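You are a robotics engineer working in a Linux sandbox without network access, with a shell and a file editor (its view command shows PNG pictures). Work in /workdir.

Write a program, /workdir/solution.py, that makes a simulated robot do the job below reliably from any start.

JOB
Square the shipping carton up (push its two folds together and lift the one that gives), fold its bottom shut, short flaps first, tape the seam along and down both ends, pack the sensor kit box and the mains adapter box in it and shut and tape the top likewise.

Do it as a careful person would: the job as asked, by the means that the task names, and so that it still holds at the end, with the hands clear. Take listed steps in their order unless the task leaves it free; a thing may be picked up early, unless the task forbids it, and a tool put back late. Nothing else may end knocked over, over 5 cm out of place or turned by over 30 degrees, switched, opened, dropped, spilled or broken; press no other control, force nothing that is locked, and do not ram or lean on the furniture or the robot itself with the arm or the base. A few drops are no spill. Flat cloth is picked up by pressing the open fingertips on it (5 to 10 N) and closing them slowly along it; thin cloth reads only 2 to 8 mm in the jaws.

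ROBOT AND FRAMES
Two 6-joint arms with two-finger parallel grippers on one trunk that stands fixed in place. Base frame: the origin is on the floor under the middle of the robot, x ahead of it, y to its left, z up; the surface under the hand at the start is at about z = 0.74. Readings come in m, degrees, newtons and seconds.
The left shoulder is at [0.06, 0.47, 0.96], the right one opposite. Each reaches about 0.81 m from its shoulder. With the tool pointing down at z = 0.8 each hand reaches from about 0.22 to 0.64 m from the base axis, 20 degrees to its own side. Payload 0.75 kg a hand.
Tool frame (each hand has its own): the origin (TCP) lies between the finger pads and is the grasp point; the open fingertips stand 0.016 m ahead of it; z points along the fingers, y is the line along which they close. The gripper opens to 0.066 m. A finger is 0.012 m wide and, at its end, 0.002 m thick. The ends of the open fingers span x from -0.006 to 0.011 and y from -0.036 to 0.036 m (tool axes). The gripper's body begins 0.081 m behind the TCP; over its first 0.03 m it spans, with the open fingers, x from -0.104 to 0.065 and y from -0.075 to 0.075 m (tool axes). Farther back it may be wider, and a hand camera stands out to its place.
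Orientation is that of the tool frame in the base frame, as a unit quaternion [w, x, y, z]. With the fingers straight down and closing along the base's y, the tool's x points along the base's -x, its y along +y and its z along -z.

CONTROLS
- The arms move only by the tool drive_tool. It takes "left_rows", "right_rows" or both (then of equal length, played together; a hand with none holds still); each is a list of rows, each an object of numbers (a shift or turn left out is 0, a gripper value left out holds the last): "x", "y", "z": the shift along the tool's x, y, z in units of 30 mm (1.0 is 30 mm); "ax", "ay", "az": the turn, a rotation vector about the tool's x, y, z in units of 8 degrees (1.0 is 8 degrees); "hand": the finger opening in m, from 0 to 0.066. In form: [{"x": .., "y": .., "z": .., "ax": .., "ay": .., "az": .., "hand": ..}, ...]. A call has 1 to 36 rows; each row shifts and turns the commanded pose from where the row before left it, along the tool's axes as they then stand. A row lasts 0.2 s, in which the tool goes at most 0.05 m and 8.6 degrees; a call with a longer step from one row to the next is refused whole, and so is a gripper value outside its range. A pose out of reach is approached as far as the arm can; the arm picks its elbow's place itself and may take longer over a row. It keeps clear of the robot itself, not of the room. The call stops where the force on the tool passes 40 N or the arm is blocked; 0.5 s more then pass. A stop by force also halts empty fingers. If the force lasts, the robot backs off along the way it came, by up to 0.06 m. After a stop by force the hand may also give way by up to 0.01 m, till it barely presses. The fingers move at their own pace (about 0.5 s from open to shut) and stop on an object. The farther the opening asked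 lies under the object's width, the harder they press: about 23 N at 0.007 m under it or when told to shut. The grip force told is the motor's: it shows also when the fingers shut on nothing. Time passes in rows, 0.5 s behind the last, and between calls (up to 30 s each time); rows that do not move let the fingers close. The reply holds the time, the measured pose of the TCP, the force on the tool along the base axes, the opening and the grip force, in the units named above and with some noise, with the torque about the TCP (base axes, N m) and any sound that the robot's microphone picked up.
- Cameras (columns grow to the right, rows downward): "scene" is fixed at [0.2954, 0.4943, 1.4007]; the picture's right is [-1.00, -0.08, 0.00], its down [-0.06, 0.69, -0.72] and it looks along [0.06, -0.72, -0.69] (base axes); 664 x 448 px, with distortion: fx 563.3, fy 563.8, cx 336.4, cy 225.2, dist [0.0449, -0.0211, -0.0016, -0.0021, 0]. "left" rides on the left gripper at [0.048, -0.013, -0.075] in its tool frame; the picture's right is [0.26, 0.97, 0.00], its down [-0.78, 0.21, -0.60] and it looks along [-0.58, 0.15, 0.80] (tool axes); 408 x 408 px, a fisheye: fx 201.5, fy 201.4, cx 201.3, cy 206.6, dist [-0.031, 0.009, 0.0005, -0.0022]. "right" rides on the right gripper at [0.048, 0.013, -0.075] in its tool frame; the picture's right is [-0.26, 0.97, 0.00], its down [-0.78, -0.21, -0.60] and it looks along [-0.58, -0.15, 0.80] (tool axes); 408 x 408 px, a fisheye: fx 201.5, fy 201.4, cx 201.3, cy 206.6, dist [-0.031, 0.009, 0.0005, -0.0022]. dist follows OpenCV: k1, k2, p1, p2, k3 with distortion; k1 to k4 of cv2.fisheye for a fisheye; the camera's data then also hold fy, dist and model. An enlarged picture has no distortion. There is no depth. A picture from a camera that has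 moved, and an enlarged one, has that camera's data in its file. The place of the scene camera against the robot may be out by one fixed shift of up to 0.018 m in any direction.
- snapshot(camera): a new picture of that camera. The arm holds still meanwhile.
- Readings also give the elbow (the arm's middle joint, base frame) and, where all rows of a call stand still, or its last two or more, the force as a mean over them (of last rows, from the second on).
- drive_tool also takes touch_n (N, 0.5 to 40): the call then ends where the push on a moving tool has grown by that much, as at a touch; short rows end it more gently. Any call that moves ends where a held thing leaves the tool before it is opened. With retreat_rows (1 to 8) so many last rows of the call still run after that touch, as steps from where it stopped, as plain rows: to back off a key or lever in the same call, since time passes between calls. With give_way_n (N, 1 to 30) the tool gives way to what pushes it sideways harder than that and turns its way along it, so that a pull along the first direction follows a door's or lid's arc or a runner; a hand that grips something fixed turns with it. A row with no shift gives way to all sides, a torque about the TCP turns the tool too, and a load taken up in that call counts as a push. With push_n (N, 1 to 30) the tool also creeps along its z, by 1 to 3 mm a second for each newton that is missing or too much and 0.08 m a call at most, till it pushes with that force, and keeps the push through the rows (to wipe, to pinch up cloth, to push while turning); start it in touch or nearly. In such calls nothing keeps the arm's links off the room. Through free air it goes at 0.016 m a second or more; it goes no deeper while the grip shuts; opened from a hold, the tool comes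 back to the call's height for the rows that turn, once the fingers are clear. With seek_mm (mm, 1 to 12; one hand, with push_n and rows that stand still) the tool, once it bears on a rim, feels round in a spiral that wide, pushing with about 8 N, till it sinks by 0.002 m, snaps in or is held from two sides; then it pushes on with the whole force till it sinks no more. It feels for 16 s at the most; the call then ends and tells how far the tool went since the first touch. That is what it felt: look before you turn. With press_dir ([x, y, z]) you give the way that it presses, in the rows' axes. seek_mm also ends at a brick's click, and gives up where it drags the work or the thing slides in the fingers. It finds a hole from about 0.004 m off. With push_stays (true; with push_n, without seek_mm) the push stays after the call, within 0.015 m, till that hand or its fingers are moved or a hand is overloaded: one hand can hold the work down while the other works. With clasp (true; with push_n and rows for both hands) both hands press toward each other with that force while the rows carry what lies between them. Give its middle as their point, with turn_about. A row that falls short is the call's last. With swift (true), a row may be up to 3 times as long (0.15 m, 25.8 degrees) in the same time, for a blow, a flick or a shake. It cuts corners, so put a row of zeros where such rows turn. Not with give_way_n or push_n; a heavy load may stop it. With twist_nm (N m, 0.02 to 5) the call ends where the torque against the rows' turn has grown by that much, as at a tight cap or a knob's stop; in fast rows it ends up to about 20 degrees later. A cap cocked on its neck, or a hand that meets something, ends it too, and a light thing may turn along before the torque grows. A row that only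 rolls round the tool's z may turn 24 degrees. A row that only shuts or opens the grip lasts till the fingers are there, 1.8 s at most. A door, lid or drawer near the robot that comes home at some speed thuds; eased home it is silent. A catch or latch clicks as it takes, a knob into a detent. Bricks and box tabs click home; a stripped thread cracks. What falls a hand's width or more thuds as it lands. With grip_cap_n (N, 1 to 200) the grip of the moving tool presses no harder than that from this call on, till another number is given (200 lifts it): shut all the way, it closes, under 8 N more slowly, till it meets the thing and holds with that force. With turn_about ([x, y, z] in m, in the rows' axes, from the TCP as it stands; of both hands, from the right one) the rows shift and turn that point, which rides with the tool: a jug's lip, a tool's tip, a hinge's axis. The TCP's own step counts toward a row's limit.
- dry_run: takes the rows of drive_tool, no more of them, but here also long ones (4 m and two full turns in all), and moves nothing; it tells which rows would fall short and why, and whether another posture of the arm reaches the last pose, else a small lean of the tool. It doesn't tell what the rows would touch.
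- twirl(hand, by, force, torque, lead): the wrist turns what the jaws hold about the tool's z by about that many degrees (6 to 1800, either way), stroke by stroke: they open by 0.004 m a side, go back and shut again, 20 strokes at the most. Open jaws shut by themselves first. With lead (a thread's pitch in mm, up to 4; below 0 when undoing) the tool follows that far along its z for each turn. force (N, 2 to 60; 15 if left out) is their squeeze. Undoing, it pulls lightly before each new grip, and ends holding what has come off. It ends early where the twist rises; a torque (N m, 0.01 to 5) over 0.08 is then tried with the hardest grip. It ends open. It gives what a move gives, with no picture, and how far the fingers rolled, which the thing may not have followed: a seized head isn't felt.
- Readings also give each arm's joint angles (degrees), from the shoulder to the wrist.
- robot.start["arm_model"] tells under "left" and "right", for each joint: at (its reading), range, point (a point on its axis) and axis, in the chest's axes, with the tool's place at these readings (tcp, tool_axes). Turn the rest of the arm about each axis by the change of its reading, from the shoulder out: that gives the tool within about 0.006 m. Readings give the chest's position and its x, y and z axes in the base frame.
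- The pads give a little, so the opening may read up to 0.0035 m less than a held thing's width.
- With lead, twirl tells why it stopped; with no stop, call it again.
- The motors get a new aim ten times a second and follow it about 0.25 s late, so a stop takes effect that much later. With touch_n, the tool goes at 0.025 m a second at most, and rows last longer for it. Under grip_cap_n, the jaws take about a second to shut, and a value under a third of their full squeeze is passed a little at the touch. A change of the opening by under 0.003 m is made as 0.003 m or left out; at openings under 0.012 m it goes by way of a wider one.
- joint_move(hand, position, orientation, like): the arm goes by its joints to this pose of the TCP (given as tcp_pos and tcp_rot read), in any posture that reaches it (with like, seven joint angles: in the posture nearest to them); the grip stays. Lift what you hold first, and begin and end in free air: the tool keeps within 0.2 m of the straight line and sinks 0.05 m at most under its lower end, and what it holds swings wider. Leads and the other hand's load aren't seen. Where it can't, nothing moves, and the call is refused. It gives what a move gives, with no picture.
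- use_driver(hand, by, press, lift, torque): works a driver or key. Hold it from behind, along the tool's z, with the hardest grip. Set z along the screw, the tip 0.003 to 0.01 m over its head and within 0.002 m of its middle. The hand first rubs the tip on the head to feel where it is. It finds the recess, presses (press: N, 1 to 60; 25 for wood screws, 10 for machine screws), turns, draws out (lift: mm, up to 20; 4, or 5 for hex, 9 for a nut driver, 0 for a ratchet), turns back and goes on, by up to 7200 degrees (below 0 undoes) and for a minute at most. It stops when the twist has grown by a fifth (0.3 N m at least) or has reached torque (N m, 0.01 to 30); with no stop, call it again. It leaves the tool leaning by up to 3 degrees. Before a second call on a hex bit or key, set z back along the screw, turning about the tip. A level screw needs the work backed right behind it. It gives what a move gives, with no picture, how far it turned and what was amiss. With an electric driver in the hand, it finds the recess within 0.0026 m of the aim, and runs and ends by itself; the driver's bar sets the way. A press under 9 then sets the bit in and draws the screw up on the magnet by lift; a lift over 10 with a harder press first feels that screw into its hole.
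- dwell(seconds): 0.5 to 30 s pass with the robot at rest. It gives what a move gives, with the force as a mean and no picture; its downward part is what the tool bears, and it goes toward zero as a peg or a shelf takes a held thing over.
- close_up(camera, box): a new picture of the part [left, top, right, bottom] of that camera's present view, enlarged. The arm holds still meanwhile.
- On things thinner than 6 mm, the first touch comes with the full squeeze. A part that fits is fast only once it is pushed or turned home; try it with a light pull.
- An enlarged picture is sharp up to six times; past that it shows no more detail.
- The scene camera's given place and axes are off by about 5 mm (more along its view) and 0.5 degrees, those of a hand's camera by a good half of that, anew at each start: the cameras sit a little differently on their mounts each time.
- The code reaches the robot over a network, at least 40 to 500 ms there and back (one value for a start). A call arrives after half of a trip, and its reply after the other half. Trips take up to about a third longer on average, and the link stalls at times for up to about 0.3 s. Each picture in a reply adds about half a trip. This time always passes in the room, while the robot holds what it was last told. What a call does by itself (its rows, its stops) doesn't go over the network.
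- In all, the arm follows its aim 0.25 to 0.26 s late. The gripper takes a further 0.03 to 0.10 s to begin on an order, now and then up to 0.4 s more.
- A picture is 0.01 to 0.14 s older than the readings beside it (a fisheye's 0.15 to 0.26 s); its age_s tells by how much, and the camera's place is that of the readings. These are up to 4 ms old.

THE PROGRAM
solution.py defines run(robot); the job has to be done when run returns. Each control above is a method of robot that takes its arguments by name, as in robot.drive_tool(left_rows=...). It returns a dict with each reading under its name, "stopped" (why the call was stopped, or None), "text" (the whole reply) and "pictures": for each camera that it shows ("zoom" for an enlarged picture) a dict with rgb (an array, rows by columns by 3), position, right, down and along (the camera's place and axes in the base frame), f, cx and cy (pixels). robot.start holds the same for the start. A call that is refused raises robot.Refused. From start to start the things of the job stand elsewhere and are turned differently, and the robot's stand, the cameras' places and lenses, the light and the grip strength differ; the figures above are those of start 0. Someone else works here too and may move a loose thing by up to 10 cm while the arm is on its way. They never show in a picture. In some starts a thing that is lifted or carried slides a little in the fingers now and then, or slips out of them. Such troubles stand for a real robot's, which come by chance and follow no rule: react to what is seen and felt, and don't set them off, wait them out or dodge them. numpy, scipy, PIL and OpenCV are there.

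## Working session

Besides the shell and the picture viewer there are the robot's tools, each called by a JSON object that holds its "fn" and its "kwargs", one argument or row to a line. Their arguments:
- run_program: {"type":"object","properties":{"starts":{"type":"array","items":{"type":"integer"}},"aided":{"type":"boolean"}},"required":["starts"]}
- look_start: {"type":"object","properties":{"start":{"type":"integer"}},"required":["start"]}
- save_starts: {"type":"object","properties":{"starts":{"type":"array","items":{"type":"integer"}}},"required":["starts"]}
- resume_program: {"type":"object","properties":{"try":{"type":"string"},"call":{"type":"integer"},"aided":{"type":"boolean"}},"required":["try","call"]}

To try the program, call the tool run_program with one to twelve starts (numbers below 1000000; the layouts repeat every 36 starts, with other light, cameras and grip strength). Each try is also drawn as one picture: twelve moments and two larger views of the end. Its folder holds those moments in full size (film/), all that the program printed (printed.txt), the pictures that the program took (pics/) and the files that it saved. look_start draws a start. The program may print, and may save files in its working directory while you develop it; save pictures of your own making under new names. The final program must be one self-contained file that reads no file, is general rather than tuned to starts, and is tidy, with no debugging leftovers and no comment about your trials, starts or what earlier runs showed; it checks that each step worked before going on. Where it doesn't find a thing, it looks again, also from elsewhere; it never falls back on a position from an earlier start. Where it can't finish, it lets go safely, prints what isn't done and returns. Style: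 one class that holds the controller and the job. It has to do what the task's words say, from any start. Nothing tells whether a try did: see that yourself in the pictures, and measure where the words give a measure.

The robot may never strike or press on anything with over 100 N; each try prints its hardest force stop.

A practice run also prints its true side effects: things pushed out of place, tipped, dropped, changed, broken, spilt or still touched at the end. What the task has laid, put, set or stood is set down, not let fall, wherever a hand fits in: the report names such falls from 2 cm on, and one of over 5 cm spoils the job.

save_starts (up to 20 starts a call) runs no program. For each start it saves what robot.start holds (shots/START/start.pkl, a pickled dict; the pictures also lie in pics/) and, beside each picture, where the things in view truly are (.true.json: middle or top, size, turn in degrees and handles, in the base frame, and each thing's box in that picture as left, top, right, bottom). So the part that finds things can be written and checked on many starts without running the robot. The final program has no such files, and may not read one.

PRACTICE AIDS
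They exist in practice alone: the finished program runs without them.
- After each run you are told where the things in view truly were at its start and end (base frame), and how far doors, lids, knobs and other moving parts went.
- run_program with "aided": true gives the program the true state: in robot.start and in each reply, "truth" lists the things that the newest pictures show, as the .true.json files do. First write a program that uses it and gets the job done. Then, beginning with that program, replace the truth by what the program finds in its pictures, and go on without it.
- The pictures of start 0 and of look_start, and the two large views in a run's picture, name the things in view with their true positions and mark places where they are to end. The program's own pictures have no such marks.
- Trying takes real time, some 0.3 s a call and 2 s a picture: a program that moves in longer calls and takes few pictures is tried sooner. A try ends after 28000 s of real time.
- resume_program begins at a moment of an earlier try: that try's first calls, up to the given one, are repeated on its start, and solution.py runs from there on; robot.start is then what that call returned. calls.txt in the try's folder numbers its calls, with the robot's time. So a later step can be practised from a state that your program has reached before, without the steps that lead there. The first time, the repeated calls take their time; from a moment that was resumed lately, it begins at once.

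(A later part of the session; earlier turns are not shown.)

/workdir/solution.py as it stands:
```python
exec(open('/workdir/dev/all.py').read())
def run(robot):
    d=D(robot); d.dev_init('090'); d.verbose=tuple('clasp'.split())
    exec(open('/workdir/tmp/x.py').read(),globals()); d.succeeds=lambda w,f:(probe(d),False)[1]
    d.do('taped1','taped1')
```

```bash
cd /workdir && wc -l src/*.py dev/*.py && cat go.sh && cat dev/all.py dev/harness.py
```

```text
   154 src/a_geom.py
   249 src/b_see.py
   327 src/c_arm.py
   185 src/d_sight.py
   498 src/e_job.py
   223 src/f_tape.py
    34 dev/aid.py
    15 dev/all.py
     2 dev/fake.py
    76 dev/harness.py
    16 dev/layouts.py
   236 dev/lib.py
    47 dev/offline.py
    26 dev/vis.py
  2088 total
#!/bin/bash
# go.sh SRC FIRST UPTO [verbose] [pre python] [post python]
cat > /workdir/solution.py <<F
exec(open('/workdir/dev/all.py').read())
def run(robot):
    d=D(robot); d.dev_init(${1:+'$1'}); d.verbose=tuple('$4'.split())
    $5
    d.do('$2','$3')
    $6
F
mkdir -p /workdir/hist; cat /workdir/src/*.py > /workdir/hist/$(date +%d%H%M%S).py
for f in ('src/a_geom','src/b_see','src/c_arm','src/d_sight','src/e_job','src/f_tape','dev/harness','dev/aid'): exec(compile(open(f'/workdir/{f}.py').read(),f'/workdir/{f}.py','exec'))
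import traceback
NAMES='survey parkA parkK popped stood shut1 taped1 flipped A K shut2 taped2'.split()
class D(Aid,DevMixin,Tape):
    def do(d,first=None,upto=None):
        "first = first step to run"
        S=list(zip(NAMES,d.steps()))
        try:
            for n,(what,f) in S[NAMES.index(first) if first else 0:NAMES.index(upto)+1 if upto else None]:
                if not d.succeeds(what,f): print('GAVE UP',n); break
                d.mark(n)
            else:
                if not upto: d.stand_by(*HANDS); print('ALL DONE')
        except Exception: print(''.join(traceback.format_exc().splitlines(True)[-9:]))
        d.save()
# dev-only helpers, exec'd after the src files
import pickle,glob,os,sys,time
np.set_printoptions(precision=4,suppress=True,linewidth=220)
OUT=[]
def DRAW(views,counts,D,M):
  k=0; OUT.clear()
  for view,n in zip(views,counts):
    im=cv2.resize(np.clip(view['colour'][:,:,::-1]-12,0,255).astype('u1'),None,fx=2,fy=2,interpolation=cv2.INTER_CUBIC)
    if n:
      for (a,b,_),nn,dd,mm in zip(*view['drawn'],D[k:k+n],M[k:k+n]):
        a,b=(a*0.75+b*0.25+nn*dd+0.25)*2,(b*0.75+a*0.25+nn*dd+0.25)*2
        cv2.line(im,tuple((a*16).astype(int)),tuple((b*16).astype(int)),(0,255,0) if mm>0.3 else (255,0,255),1,cv2.LINE_AA,4)
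    OUT.append(im); k+=n
TN={GUN:'red tape gun'}
def packtruth(T):
    b=T['shipping carton back wall']['centre']; l=T['shipping carton left wall']['centre']
    y=bearing(vec(*b)-l); c=vec(*b)-heading(y)*0.075
    return vec(c[0],c[1],y)
class DevMixin:
    _n=0
    def dev_init(s,src=None):
        s._truth={}; s._marks={}; s._views=[]; s._note(s.robot.start); s._t0=time.time()
        if src:
            M=pickle.load(open(glob.glob(f'/workdir/runs/{src}*/marks.pkl')[0],'rb')); t=min(M,key=lambda k:abs(k-s.robot.start['time_s']))
            print('restored',M[t]['_name'],t,s.robot.start['time_s']); s.__dict__.update(pickle.loads(M[t]['d'])); s._marks={k:v for k,v in M.items() if k<=t}
            pickle.dump(s._marks,open('marks.pkl','wb'))
    def _note(s,r):
        for t in r.get('truth',[]) or []: s._truth[t['name']]=dict(t,_n=s._n)
    def call(s,name,**k):
        s._n+=1
        r=super().call(name,**k); s._note(r)
        ex=[l for l in r['text'].split('\n') if l and not l.startswith(('time_s','left_','right_','chest','left joints allow','right joints allow','stops so far')) and name not in ('close_up','snapshot','dry_run','joint_move')]
        if ex and not (all(l.startswith('heard: rip') and 'snap' not in l for l in ex)): print(f'  !![{s._n}]',' / '.join(ex)[:200])
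        return r
    def look(s,hand):
        v=super().look(hand); v['n']=s._n
        s._views.append(dict(v,colour=np.clip(v['colour']-12+0.5,0,255).astype('u1'),truth=dict(s._truth),stance=getattr(s,'stance',None)))
        return v
    def save(s): pickle.dump(s._views,open('views.pkl','wb'))
    def mark(s,name):
        d={k:v for k,v in s.__dict__.items() if k not in('robot','state','_marks','_views','_t0')}; d['_w']={h:s.opening(h) for h in HANDS}
        s._marks[s.state['time_s']]={'_name':name,'d':pickle.dumps(d)}
        pickle.dump(s._marks,open('marks.pkl','wb')); s.save(); print(f'== MARK {name} call {s._n} t={s.state["time_s"]} real={time.time()-s._t0:.0f}')
    def show(s,tag='',hs=HANDS):
        for h in ([hs] if isinstance(hs,str) else hs):
            p,R=s.pose(h); pc,Rc=s.goal(h)
            print(f"[{s._n}] {tag} {h[0]} tip={s.tips(h).round(3)} dp={((p-pc)*1000).round()} F={np.round(s.state[h+'_force'])} w={s.opening(h)} q={s.joints(h).round()}")
    def T(s,k): return s._truth['shipping carton '+k] if 'shipping carton '+k in s._truth else s._truth[k]
    def tbox(s):
        W={k:s._truth.get(f'shipping carton {k} wall') for k in('left','right','back')}
        if not (W['left'] and W['right']): return np.zeros(3),0
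        a,b=vec(*W['left']['centre']),vec(*W['right']['centre'])
        return (a+b)/2,bearing(a-b)
    def fl(s,tag='',snap=True):
        if 'truth' not in s.state and not s._truth: return
        if snap: s.call('snapshot',camera='scene')
        g=lambda k:s._truth.get('shipping carton '+k,{}).get('now',-99)
        c,y=s.tbox()
        part='top' if getattr(s,'stance','')=='upright' else 'bottom'
        print(f"[{s._n}] {tag} wall {g('left wall'):.0f}",*[f"{k[0]}{g(f'{k} {part} flap'):.0f}" for k in('left','right','front','back')],f"c={c.round(3)} yaw={y:.0f} tilt={s._truth.get('shipping carton',{}).get('tilt')}",end='')
    def true_place(s,name):
        if name==PACK: return packtruth(s._truth)
        t=s._truth[TN.get(name,name)]; return vec(*(t['handles'][0] if name==GUN else t['centre'])[:2],t['yaw'])
    def err(s,name):
        try:
            c,y=s.things[name]; t=s.true_place(name); return f"{name[:6]} err {((c[:2]-t[:2])*1000).round()} {wrap(y-t[2],180 if name in BOXES else 360):.1f}"
        except KeyError: return name+' ?'
    def zoom(s,P,half=70,cam='scene'):
        sys.path.insert(0,'/workdir/dev'); import lib
        if cam!='scene' or not hasattr(s,'_scene'):
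            c=s.call('snapshot',camera=cam)['pictures'][cam]
            if cam=='scene': s._scene=c
        else: c=s._scene
        H,W=c['rgb'].shape[:2]; u=lib.project(c,np.array(P))[0]; hx=half*W/H
        u=np.clip(u,[hx,half],[W-1-hx,H-1-half])
        return s.call('close_up',camera=cam,box=[int(b) for b in (u[0]-hx,u[1]-half,u[0]+hx,u[1]+half)])['pictures']['zoom']
```

```bash
cd /workdir && cat src/a_geom.py src/c_arm.py
```

```text
from contextlib import suppress
from functools import partial
from itertools import cycle, product

import numpy as np
import cv2
from scipy.linalg import block_diag
from scipy.spatial.transform import Rotation

X, Y, Z = np.eye(3)
HANDS = ("left", "right")
SIDE = {"left": 1, "right": -1}

# The arm: link lengths (m), joint ranges (degrees) and the fingertips' lead over the TCP.
ELBOW = np.array([0.0596, 0.0, 0.3])
FOREARM, HAND, TIP = 0.3, 0.1998, 0.016
JOINTS = [0, 1, 3, 4, 5, 6]
LOW = np.array([-175.0, -104, 2, -175, -105, -175]) + 2
HIGH = np.array([175.0, 70, 178, 175, 126, 175]) - 2
STIFFNESS = np.array([45.0, 230, 200, 60, 45, 10.5])
LAG = np.array([0.2, 0.55, 0.42, 0.1, 0.2, 0.3])
SAG = np.array([0.0, 0.35, 0.3, 0.3, 0.0, -0.3])
TABLE, DECK = 0.74, 0.833

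# The carton's frame: x along the seam to the robot's left, y across it to the near side, origin amid the walls.
LONG, WIDE, LOW_HINGE, HIGH_HINGE, FLAP, SKIN = 0.107, 0.0765, 0.0465, 0.0505, 0.075, 0.002
FLAPS = {"left": X, "right": -X, "near": Y, "far": -Y}
MIDDLE_HEIGHT = {"lying": TABLE + WIDE + SKIN, "inverted": TABLE + HIGH_HINGE + FLAP, "upright": TABLE + HIGH_HINGE + SKIN}
KIT, ADAPTER, GUN, PACK = "sensor kit box", "mains adapter box", "tape gun", "flat carton"
BOXES = {ADAPTER: np.array([0.082, 0.05, 0.04]), KIT: np.array([0.11, 0.054, 0.04])}
BOX_BALLS = np.array([(along, 0, 0, 0.032) for along in (-0.03, 0, 0.03)])

# The tape gun's frame: origin amid its handle, x towards the roller, z along the roller's axle.
GUN_HEIGHT = TABLE + 0.029
GRASP, ROLL, ROLLER = np.array([(0.038, 0, -0.003), (0.1255, 0.027, 0), (0.23, -0.033, 0)])
GUN_BALLS = np.array([(-0.045, 0, 0, 0.022), (-0.005, 0, 0, 0.022), (*ROLL, 0.062),
                      (0.19, -0.02, 0, 0.033), (0.226, -0.028, 0, 0.028)])


class Trouble(Exception):
    """A step that could not be done."""


def require(condition, trouble):
    if not condition:
        raise Trouble(trouble)


def vec(*values):
    return np.array(values, float)


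def unit(v):
    return np.asarray(v, float) / np.linalg.norm(v)


def wrap(degrees, period=360):
    return (degrees + period / 2) % period - period / 2


def turn(axis, degrees):
    """Rotation matrices about base axis 0, 1 or 2, for one angle or an array of them."""
    a = np.radians(degrees)
    R = np.zeros(np.shape(a) + (3, 3))
    i, j = (axis + 1) % 3, (axis + 2) % 3
    R[..., axis, axis] = 1
    R[..., i, i] = R[..., j, j] = np.cos(a)
    R[..., j, i] = np.sin(a)
    R[..., i, j] = -np.sin(a)
    return R


def rotvec(R):
    return Rotation.from_matrix(R).as_rotvec()


def rotation(v):
    return Rotation.from_rotvec(v).as_matrix()


def heading(degrees):
    return turn(2, degrees)[:, 0]


def bearing(v):
    return float(np.degrees(np.arctan2(v[1], v[0])))


def aim(yaw, pitch, roll=0):
    """Tool axes: pointing along `yaw`, `pitch` below the level; at roll 0 the camera bracket is on top."""
    return turn(2, yaw) @ turn(1, 90 + pitch) @ turn(2, roll)


def tips_at(point, R):
    """The tool pose that puts the fingertips at a point."""
    return np.asarray(point, float) - TIP * R[:, 2], R


def blend(a, b, t):
    return a[0] + (b[0] - a[0]) * t, rotation(rotvec(b[1] @ a[1].T) * t) @ a[1]


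def block(centre, size, R=np.eye(3)):
    """A cuboid to keep clear of."""
    return np.asarray(centre, float), np.asarray(size, float) / 2, R


def gap_to(solid, points):
    centre, half, R = solid
    d = np.abs((points - centre) @ R) - half
    return np.linalg.norm(np.maximum(d, 0), axis=-1) + np.minimum(d.max(axis=-1), 0)


def steps(a, b, shift, degrees, whole=True):
    """How many steps of at most this shift and turn lead from one pose to another."""
    angle = np.degrees(np.arccos(np.clip((np.sum(a[1] * b[1]) - 1) / 2, -1, 1)))
    count = max(np.linalg.norm(b[0] - a[0]) / shift, angle / degrees)
    return max(1, int(np.ceil(count))) if whole else count


def between(poses):
    """The poses with others filled in between them."""
    filled = [poses[0]]
    for a, b in zip(poses, poses[1:]):
        parts = steps(a, b, 0.04, 12)
        filled += [blend(a, b, (k + 1) / parts) for k in range(parts)]
    return filled


def flap_frame(name, angle):
    """In the carton's frame: the middle of an upper flap's hinge, and its axes along, away from and off the hinge."""
    out, a = FLAPS[name], np.radians(angle)
    hinge = out * (LONG, WIDE, 0) + Z * (LOW_HINGE if out[0] else HIGH_HINGE)
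    return hinge, np.column_stack([np.cross(Z, out), Z * np.cos(a) - out * np.sin(a), out * np.cos(a) + Z * np.sin(a)])


GUN_TOOL = aim(0, 51, 180)
# Opening the flat carton: the angle of its short walls, and the push along them (N).
OPENING = [(11, 6), (11, 9), (11, 12), (25, 11), (40, 9), (55, 7), (72, 6), (92, 6), (108, 6), (124, 5), (108, 5), (92, 4)]
SHORT_FOLD = (0, 25, 50, 75, 100, 122)
# How a box goes in: its middle along the seam and over the table, and how far the hand leans to the left.
SET_DOWN = {ADAPTER: [(-0.03, 0.22, 18), (-0.035, 0.08, 18), (-0.052, 0.045, 18)],
            KIT: [(-0.015, 0.22, 14), (0, 0.13, 5), (0.015, 0.08, 0), (0.015, 0.047, 0), (0, 0.044, 0), (0, 0.028, 0)]}
# The roller's way: its axle along the seam and up, the gun's lean ahead, and the push along the seam and up (N).
TAPE_ON = [(-0.16, -0.012, -20, 0, 0), (-0.135, -0.012, -20, 0, 0), (-0.1213, -0.012, -20, 2.5, 0), (-0.1213, 0.05, -20, 2.5, 1.5),
           (-0.1213, 0.069, -20, 0.5, 1.5), (-0.105, 0.07, -15, 1, 0), (-0.095, 0.0648, -10, 1, -5), (-0.06, 0.0648, 0, 1, -6),
           (-0.02, 0.0648, 15, 1, -6)]
TAPE_OFF = [(0.07, 0.0648, 28, 0.5, -5), (0.097, 0.0648, 38, 0, -4), (0.111, 0.065, 46, 0, -2), (0.1218, 0.054, 53, -1, -1),
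            (0.1213, 0.047, 58, -4.5, 0), (0.1213, 0.035, 62, -4.5, 0), (0.1213, 0.016, 62, -4.5, 0)]
TAPE_CUT = [(0.1213, 0.007, 62, -4.5, 0), (0.1213, 0.008, 52, -4, 0), (0.1213, 0.009, 44, -4, 0), (0.1213, 0.009, 37, -3, 0)]
TAPE_CLEAR = [(0.155, 0.014, 38, 0, 0), (0.15, 0.09, 25, 0, 0), (-0.08, 0.11, 0, 0, 0)]
# Where else to look for the carton: changes of its x, y and yaw, the least first.
NEARBY = sorted(product((0, 0.045, -0.045, 0.09, -0.09), (0, 0.045, -0.045, 0.09, -0.09), (0, 22, -22)),
                key=lambda move: np.hypot(*move[:2]) + 0.002 * abs(move[2]))
class Arms:
    def __init__(self, robot):
        self.robot = robot
        self.state = robot.start
        self.shoulder = {h: vec(0.06, 0.47 * SIDE[h], 0.96) for h in HANDS}
        self.offset = {h: np.zeros(6) for h in HANDS}
        self.command = {h: self.reading(h)[1] for h in HANDS}
        self.in_step = {h: False for h in HANDS}
        self.target = {h: self.joints(h) for h in HANDS}
        self.bias = {h: np.zeros(6) for h in HANDS}
        self.trend = {h: np.zeros(6) for h in HANDS}
        self.push = {h: np.zeros(3) for h in HANDS}
        self.working_point = {h: TIP * Z for h in HANDS}
        self.solids = {"deck": block((-0.13, 0, DECK - 0.2), (0.6, 1.6, 0.4))}
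        self.held = {}
        self.bumps = {h: [] for h in HANDS}
        self.heard = ""
        self.random = np.random.default_rng(0)

    # ---- readings

    def call(self, name, **arguments):
        reply = getattr(self.robot, name)(**arguments)
        if "left_tcp_pos" in reply:
            self.state = reply
        self.heard += reply["text"].partition("heard:")[2].partition("\n")[0]
        return reply

    def reading(self, hand):
        """The joint angles and the tool's pose as the motors tell them."""
        w, x, y, z = self.state[hand + "_tcp_rot"]
        pose = vec(*self.state[hand + "_tcp_pos"]), Rotation.from_quat([x, y, z, w]).as_matrix()
        return vec(*self.state[hand + "_joint angles"])[JOINTS], pose

    def corrected(self, hand, q, pose):
        """The tool's true pose at a reading, by the joint offsets that the calibration has found."""
        (p0, R0), (p1, R1) = self.forward(hand, q), self.forward(hand, q + self.offset[hand])
        return pose[0] + p1 - p0, R1 @ R0.T @ pose[1]

    def pose(self, hand):
        return self.corrected(hand, *self.reading(hand))

    def tips(self, hand):
        p, R = self.pose(hand)
        return p + TIP * R[:, 2]

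    def joints(self, hand):
        return self.reading(hand)[0] + self.offset[hand]

    def opening(self, hand):
        return self.state[hand + "_grip_width"]

    def has_lost(self, hand):
        return hand in self.held and self.opening(hand) < self.held[hand]["width"] - 0.006

    def goal(self, hand):
        return self.forward(hand, self.target[hand])

    # ---- kinematics

    def links(self, hand, q):
        """Elbow, wrist, TCP, tool axes and joint axes for one set of joint angles or an array of them."""
        q = np.asarray(q, float)
        s = -SIDE[hand]
        R1 = turn(2, s * q[..., 0])
        R2 = R1 @ turn(1, q[..., 1])
        R3 = R2 @ turn(1, q[..., 2])
        R4 = R3 @ turn(2, s * q[..., 3])
        R = R4 @ turn(1, q[..., 4]) @ turn(2, s * q[..., 5])
        elbow = self.shoulder[hand] + R2 @ ELBOW
        wrist = elbow + FOREARM * R3[..., 2]
        axes = [s * R1[..., 2], R1[..., 1], R1[..., 1], s * R3[..., 2], R4[..., 1], s * R[..., 2]]
        return elbow, wrist, wrist + HAND * R[..., 2], R, axes

    def forward(self, hand, q):
        return self.links(hand, q)[2:4]

    def levers(self, hand, q, point):
        """For each joint, its axis and how far it shifts a point of the tool per radian."""
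        elbow, wrist, tcp, R, axes = self.links(hand, q)
        pivots = np.array([self.shoulder[hand]] * 2 + [elbow] + [wrist] * 3)
        return np.array(axes), np.cross(axes, tcp + R @ point - pivots)

    def yielding(self, hand, q, force):
        """How far the soft joints give (degrees) when the hand's working point presses with a force."""
        return np.degrees(self.levers(hand, q, self.working_point[hand])[1] @ force / STIFFNESS)

    def spare(self, hand, q):
        """How many degrees joint angles keep from the joints' limits and from a straight wrist or elbow."""
        q = q - self.offset[hand]
        return min((q - LOW).min(), (HIGH - q).min(), np.abs(q[..., 4]).min() - 8, (q[..., 2].min() - 21) / 2.5)

    def inverse(self, hand, pose, bend):
        """Joint angles for a pose with the wrist bent to the side `bend` (+1 or -1); None if out of reach."""
        p, R = pose
        s = -SIDE[hand]
        w = p - HAND * R[:, 2] - self.shoulder[hand]
        upper, lean = np.linalg.norm(ELBOW), np.arctan2(ELBOW[0], ELBOW[2])
        c = (w @ w - upper ** 2 - FOREARM ** 2) / (2 * upper * FOREARM)
        if abs(c) > 0.99:
            return None
        e = np.arccos(c)
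        q2 = np.arctan2(np.hypot(w[0], w[1]), w[2]) - np.arctan2(FOREARM * np.sin(e), upper + FOREARM * c) - lean
        M = (turn(2, bearing(w)) @ turn(1, np.degrees(q2 + e + lean))).T @ R
        q = np.degrees([s * np.arctan2(w[1], w[0]), q2, e + lean,
                        s * np.arctan2(bend * M[1, 2], bend * M[0, 2]),
                        bend * np.arccos(np.clip(M[2, 2], -1, 1)),
                        s * np.arctan2(bend * M[2, 1], -bend * M[2, 0])])
        return q if self.spare(hand, q) >= 0 else None

    def follow(self, hand, poses, bend):
        """Joint angles along a row of close poses; None if the wrist would jump or a pose is out of reach."""
        path = []
        for pose in poses:
            q = self.inverse(hand, pose, bend)
            if q is None or (path and np.abs(q - path[-1]).max() > 60):
                return None
            path.append(q)

    # ---- keeping clear

    def spheres(self, hand, q, width=None, loaded=True):
        """Balls that cover the hand, its load and the arm: centres (..., n, 3) and radii."""
        y = (self.opening(hand) if width is None else width) / 2
        fingers = [(0, s * (y + out), z, r) for s in (-1, 1)
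                   for out, z, r in ((0.001, 0.009, 0.007), (0.004, -0.008, 0.011), (0.008, -0.03, 0.017),
                                     (0.012, -0.058, 0.024))]
        body = [(0, -0.056, -0.092, 0.021), (0, 0.056, -0.092, 0.021), (0, 0, -0.1, 0.035),
                (0.047, -0.013 * SIDE[hand], -0.088, 0.02), (-0.08, 0, -0.1, 0.028), (-0.05, 0, -0.125, 0.028),
                (0, 0, -0.15, 0.035)]
        local = np.vstack([fingers, body, *([self.held[hand]["balls"]] if loaded and hand in self.held else [])])
        elbow, wrist, tcp, R, _ = self.links(hand, q)
        tool = tcp[..., None, :] + np.einsum("...ij,nj->...ni", R, local[:, :3])
        arm = [wrist + (elbow - wrist) * t for t in np.linspace(0, 1, 6)]
        arm += [elbow + (self.shoulder[hand] - elbow) * t for t in (0.25, 0.5, 0.75, 1)]
        return np.concatenate([tool, np.stack(arm, -2)], -2), np.r_[local[:, 3], [0.038] * 6, [0.05] * 4]

    def clearance(self, hand, q, ignore=(), width=None):
        """The least distance of the arm at each set of joint angles from the known things and from the robot."""
        points, radii = self.spheres(hand, q, width, "load" not in ignore)
        low = slice(8 * ("table" in ignore), -2)
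        gaps = [(points[..., low, 2] - TABLE - radii[low]).min(-1)]
        gaps += [(gap_to(solid, points) - radii).min(-1) for name, solid in self.solids.items() if name not in ignore]
        pairs = [(points[..., 8:-10, :], radii[8:-10], points[..., -8:, :], radii[-8:] - 0.02)]
        if "mate" not in ignore:
            mate = HANDS[hand == "left"]
            pairs.append((points, radii, *self.spheres(mate, self.target[mate])))
        for a, ra, b, rb in pairs:
            apart = np.linalg.norm(a[..., :, None, :] - b[..., None, :, :], axis=-1) - ra[:, None] - rb
            gaps.append(apart.min((-1, -2)))
        return np.min(gaps, axis=0)

    def choose(self, options, ignore=(), width=None):
        """Of (hand, poses, merit) options, the one that its arm goes through most freely: hand, poses, bend, score."""
        best = None, None, None, 0
        for hand, way, merit in sorted(options, key=lambda option: -option[2]):
            for bend in (1, -1) if 12 * merit > best[3] else ():
                path = self.follow(hand, between(way), bend)
                if path is not None:
                    gap = self.clearance(hand, path, ["mate", *ignore], width).min()
                    detour = np.abs(path[0] - self.target[hand]).max() / 4000
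                    bumps = sum(np.abs(path - q).max(1).min() < 12 for q in self.bumps[hand])
                    score = min(self.spare(hand, path) + 2, 1000 * gap, 12) * merit * (1 - detour) * 0.3 ** bumps
                    if score > best[3]:
                        best = hand, way, bend, score
        return best

    def route(self, hand, end):
        """Corners in joint space from where the arm is to `end`, clear of everything known."""
        start = self.target[hand]
        weight = vec(1.0, 1.0, 0.8, 0.4, 0.5, 0.25)
        ends = self.clearance(hand, np.array([start, end]))

        def free(a, b):
            q = np.linspace(a, b, int(np.abs((b - a) * weight).max() / 1.5) + 2)
            need = 0.04
            for at, gap in zip((start, end), ends):
                need = np.minimum(need, gap - 0.002 + 0.001 * np.linalg.norm((q - at) * weight, axis=1))
            return np.all(self.clearance(hand, q) >= need)

        if free(start, end):
            return [start, end]
        trees = [[(start, None)], [(end, None)]]
        for attempt in range(1500):
            mine, theirs = trees[attempt % 2], trees[1 - attempt % 2]
            base = mine[self.random.integers(len(mine))][0]
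            q = base + self.random.normal(0, 12, 6) / weight + vec(0, -6, -3, 0, 0, 0)
            q = np.clip(q, np.maximum(LOW, vec(-40, -70, 20, -175, -105, -175)), HIGH)
            near = min(mine, key=lambda node: np.linalg.norm((node[0] - q) * weight))
            if not free(near[0], q):
                continue
            mine.append((q, near))
            near = min(theirs, key=lambda node: np.linalg.norm((node[0] - q) * weight))
            if free(q, near[0]):
                halves = []
                for node in (mine[-1], near)[::1 - 2 * (attempt % 2)]:
                    halves.append([])
                    while node:
                        halves[-1].append(node[0])
                        node = node[1]
                corners = halves[0][::-1] + halves[1]
                for _ in range(40):
                    i = self.random.integers(1, len(corners) - 1) if len(corners) > 2 else 0
                    for share in (1, 0.5, 0.2) if i else ():
                        q = corners[i] + share * ((corners[i - 1] + corners[i + 1]) / 2 - corners[i])
                        if free(corners[i - 1], q) and free(q, corners[i + 1]):
                            corners[i:i + 1] = [] if share == 1 else [q]
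                            break
                return corners
        raise Trouble(f"no clear way for the {hand} arm")

    # ---- moving

    def play(self, paths, grip=None, push=None, **options):
        """Run joint paths of equal length. `push` gives the force that a hand is to press with at each point."""
        count = len(next(iter(paths.values())))
        poses = {}
        for h, path in paths.items():
            aims = []
            for q, force in zip(path, np.broadcast_to((push or {}).get(h, self.push[h]), (count, 3))):
                self.trend[h] = np.clip(self.trend[h] + (q - self.target[h]) / 0.15, -1, 1)
                self.target[h], self.push[h] = q, force
                aims.append(q - self.offset[h] + self.bias[h] + LAG * self.trend[h] - SAG + self.yielding(h, q, force))
            poses[h] = [self.command[h]] + list(zip(*self.forward(h, np.clip(aims, LOW - 1.5, HIGH + 1.5))))
        rows = {h: [] for h in paths}
        for i in range(count):
            parts = max(steps(poses[h][i], poses[h][i + 1], 0.048, 8.4) for h in paths)
            for h in paths:
                for k in range(parts):
                    (p0, R0), (p, R) = (blend(poses[h][i], poses[h][i + 1], t / parts) for t in (k, k + 1))
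                    step = np.r_[R0.T @ (p - p0) / 0.03, np.degrees(rotvec(R0.T @ R)) / 8]
                    rows[h].append(dict(zip(("x", "y", "z", "ax", "ay", "az"), step.tolist())))
        for h in paths:
            self.command[h] = poses[h][-1]
            if grip and h in grip:
                rows[h][0]["hand"] = float(grip[h])
        for first in range(0, len(rows[h]), 36):
            reply = self.call("drive_tool", **{h + "_rows": rows[h][first:first + 36] for h in rows}, **options)
            if reply["stopped"]:
                for h in paths:
                    self.command[h], self.target[h] = self.reading(h)[1], self.joints(h)
                    self.bias[h], self.push[h], self.in_step[h] = np.zeros(6), np.zeros(3), False
                    self.bumps[h].append(self.target[h])
                raise Trouble(reply["stopped"].partition(" (the")[0])
            for h in paths:
                self.in_step[h] &= "out of reach" not in reply["text"]
                if self.has_lost(h):
                    raise Trouble(f"the {self.held[h]['name']} has slipped out")

    def go(self, pace=0.025, grip=None, push=None, **ways):
        """Move each named hand in straight lines through a pose or a list of poses, `pace` m a row.

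        `push` gives the force that a hand is to press with at its pose, or one for each of its poses."""
        ways = {h: [self.goal(h)] + ([way] if isinstance(way, tuple) else list(way)) for h, way in ways.items()}
        pushes = {h: [self.push[h], *np.broadcast_to((push or {}).get(h, self.push[h]), (len(way) - 1, 3))]
                  for h, way in ways.items()}
        poses, forces = {h: [] for h in ways}, {h: [] for h in ways}
        for i in range(max(map(len, ways.values())) - 1):
            legs = {h: np.minimum((i, i + 1), len(way) - 1) for h, way in ways.items()}
            parts = max(steps(ways[h][a], ways[h][b], pace, min(7, 400 * pace)) for h, (a, b) in legs.items())
            for h, (a, b) in legs.items():
                poses[h] += [blend(ways[h][a], ways[h][b], (k + 1) / parts) for k in range(parts)]
                forces[h] += list(np.linspace(pushes[h][a], pushes[h][b], parts + 1)[1:])
        paths = {h: self.follow(h, poses[h], np.sign(self.target[h][4])) for h in ways}
        require(all(path is not None for path in paths.values()), "a move lies out of reach")
        self.play(paths, grip, forces)

    def shift(self, pace=0.025, grip=None, **moves):
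        """Move hands by vectors, ending any push."""
        self.go(pace, grip, {h: np.zeros(3) for h in moves},
                **{h: (self.goal(h)[0] + move, self.goal(h)[1]) for h, move in moves.items()})

    def approach(self, *choices, grip=None, exactly=True):
        """Take hands through free air to the first poses of their chosen ways, and give the ways by hand."""
        for hand, way, bend, _ in choices:
            if hand is None:
                raise Trouble("no hand can reach")
            self.swing(hand, self.inverse(hand, way[0], bend), grip)
        if exactly:
            self.settle(*(choice[0] for choice in choices))
        return {choice[0]: choice[1] for choice in choices}

    def swing(self, hand, end, grip=None):
        corners, path = self.route(hand, end), []
        for a, b in zip(corners, corners[1:]):
            fine = list(zip(*self.forward(hand, np.linspace(a, b, 21))))
            parts = max(20 * max(steps(p, q, 0.04, 7.5, whole=False) for p, q in zip(fine, fine[1:])),
                        np.abs(b - a).max() / 8)
            path += list(np.linspace(a, b, int(parts * (1.5 if hand in self.held else 1)) + 2)[1:])
        self.bias[hand] = np.zeros(6)
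        self.play({hand: path}, None if grip is None else {hand: grip}, {hand: np.zeros(3)})
        if not self.in_step[hand]:
            p, R = self.command[hand]
            x, y, z, w = Rotation.from_matrix(R).as_quat().tolist()
            with suppress(self.robot.Refused):
                self.call("joint_move", hand=hand, position=p.tolist(), orientation=[w, x, y, z],
                          like=list(self.state[hand + "_joint angles"]))
                self.in_step[hand] = True

    def settle(self, *hands, within=0.002):
        """Take out what the soft joints lag behind their aim, in free air."""
        for _ in range(4):
            off = [h for h in hands if np.linalg.norm(self.pose(h)[0] - self.goal(h)[0]) > within]
            if not off:
                break
            for h in off:
                short = self.target[h] - self.joints(h)
                self.bias[h] = np.clip(self.bias[h] + 0.7 * short, -2, 2)
                self.trend[h] = np.clip(self.trend[h] + short / 0.2, -1, 1)
            self.play({h: [self.target[h]] * 2 for h in off})

    def grip(self, **widths):
        self.call("drive_tool", **{h + "_rows": [{"hand": float(w)}] for h, w in widths.items()})

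    def release(self, hand, width=0.066):
        self.grip(**{hand: width})
        self.held.pop(hand, None)
        self.working_point[hand] = TIP * Z

    def back_off(self):
        """Draw both hands back and up from whatever they touch, as far as they can go."""
        for h in HANDS:
            if self.tips(h)[2] < TABLE + 0.22:
                for move in (-0.03 * self.goal(h)[1][:, 2], 0.03 * Z, 0.03 * Z):
                    with suppress(Trouble):
                        self.shift(0.012, **{h: move})
```

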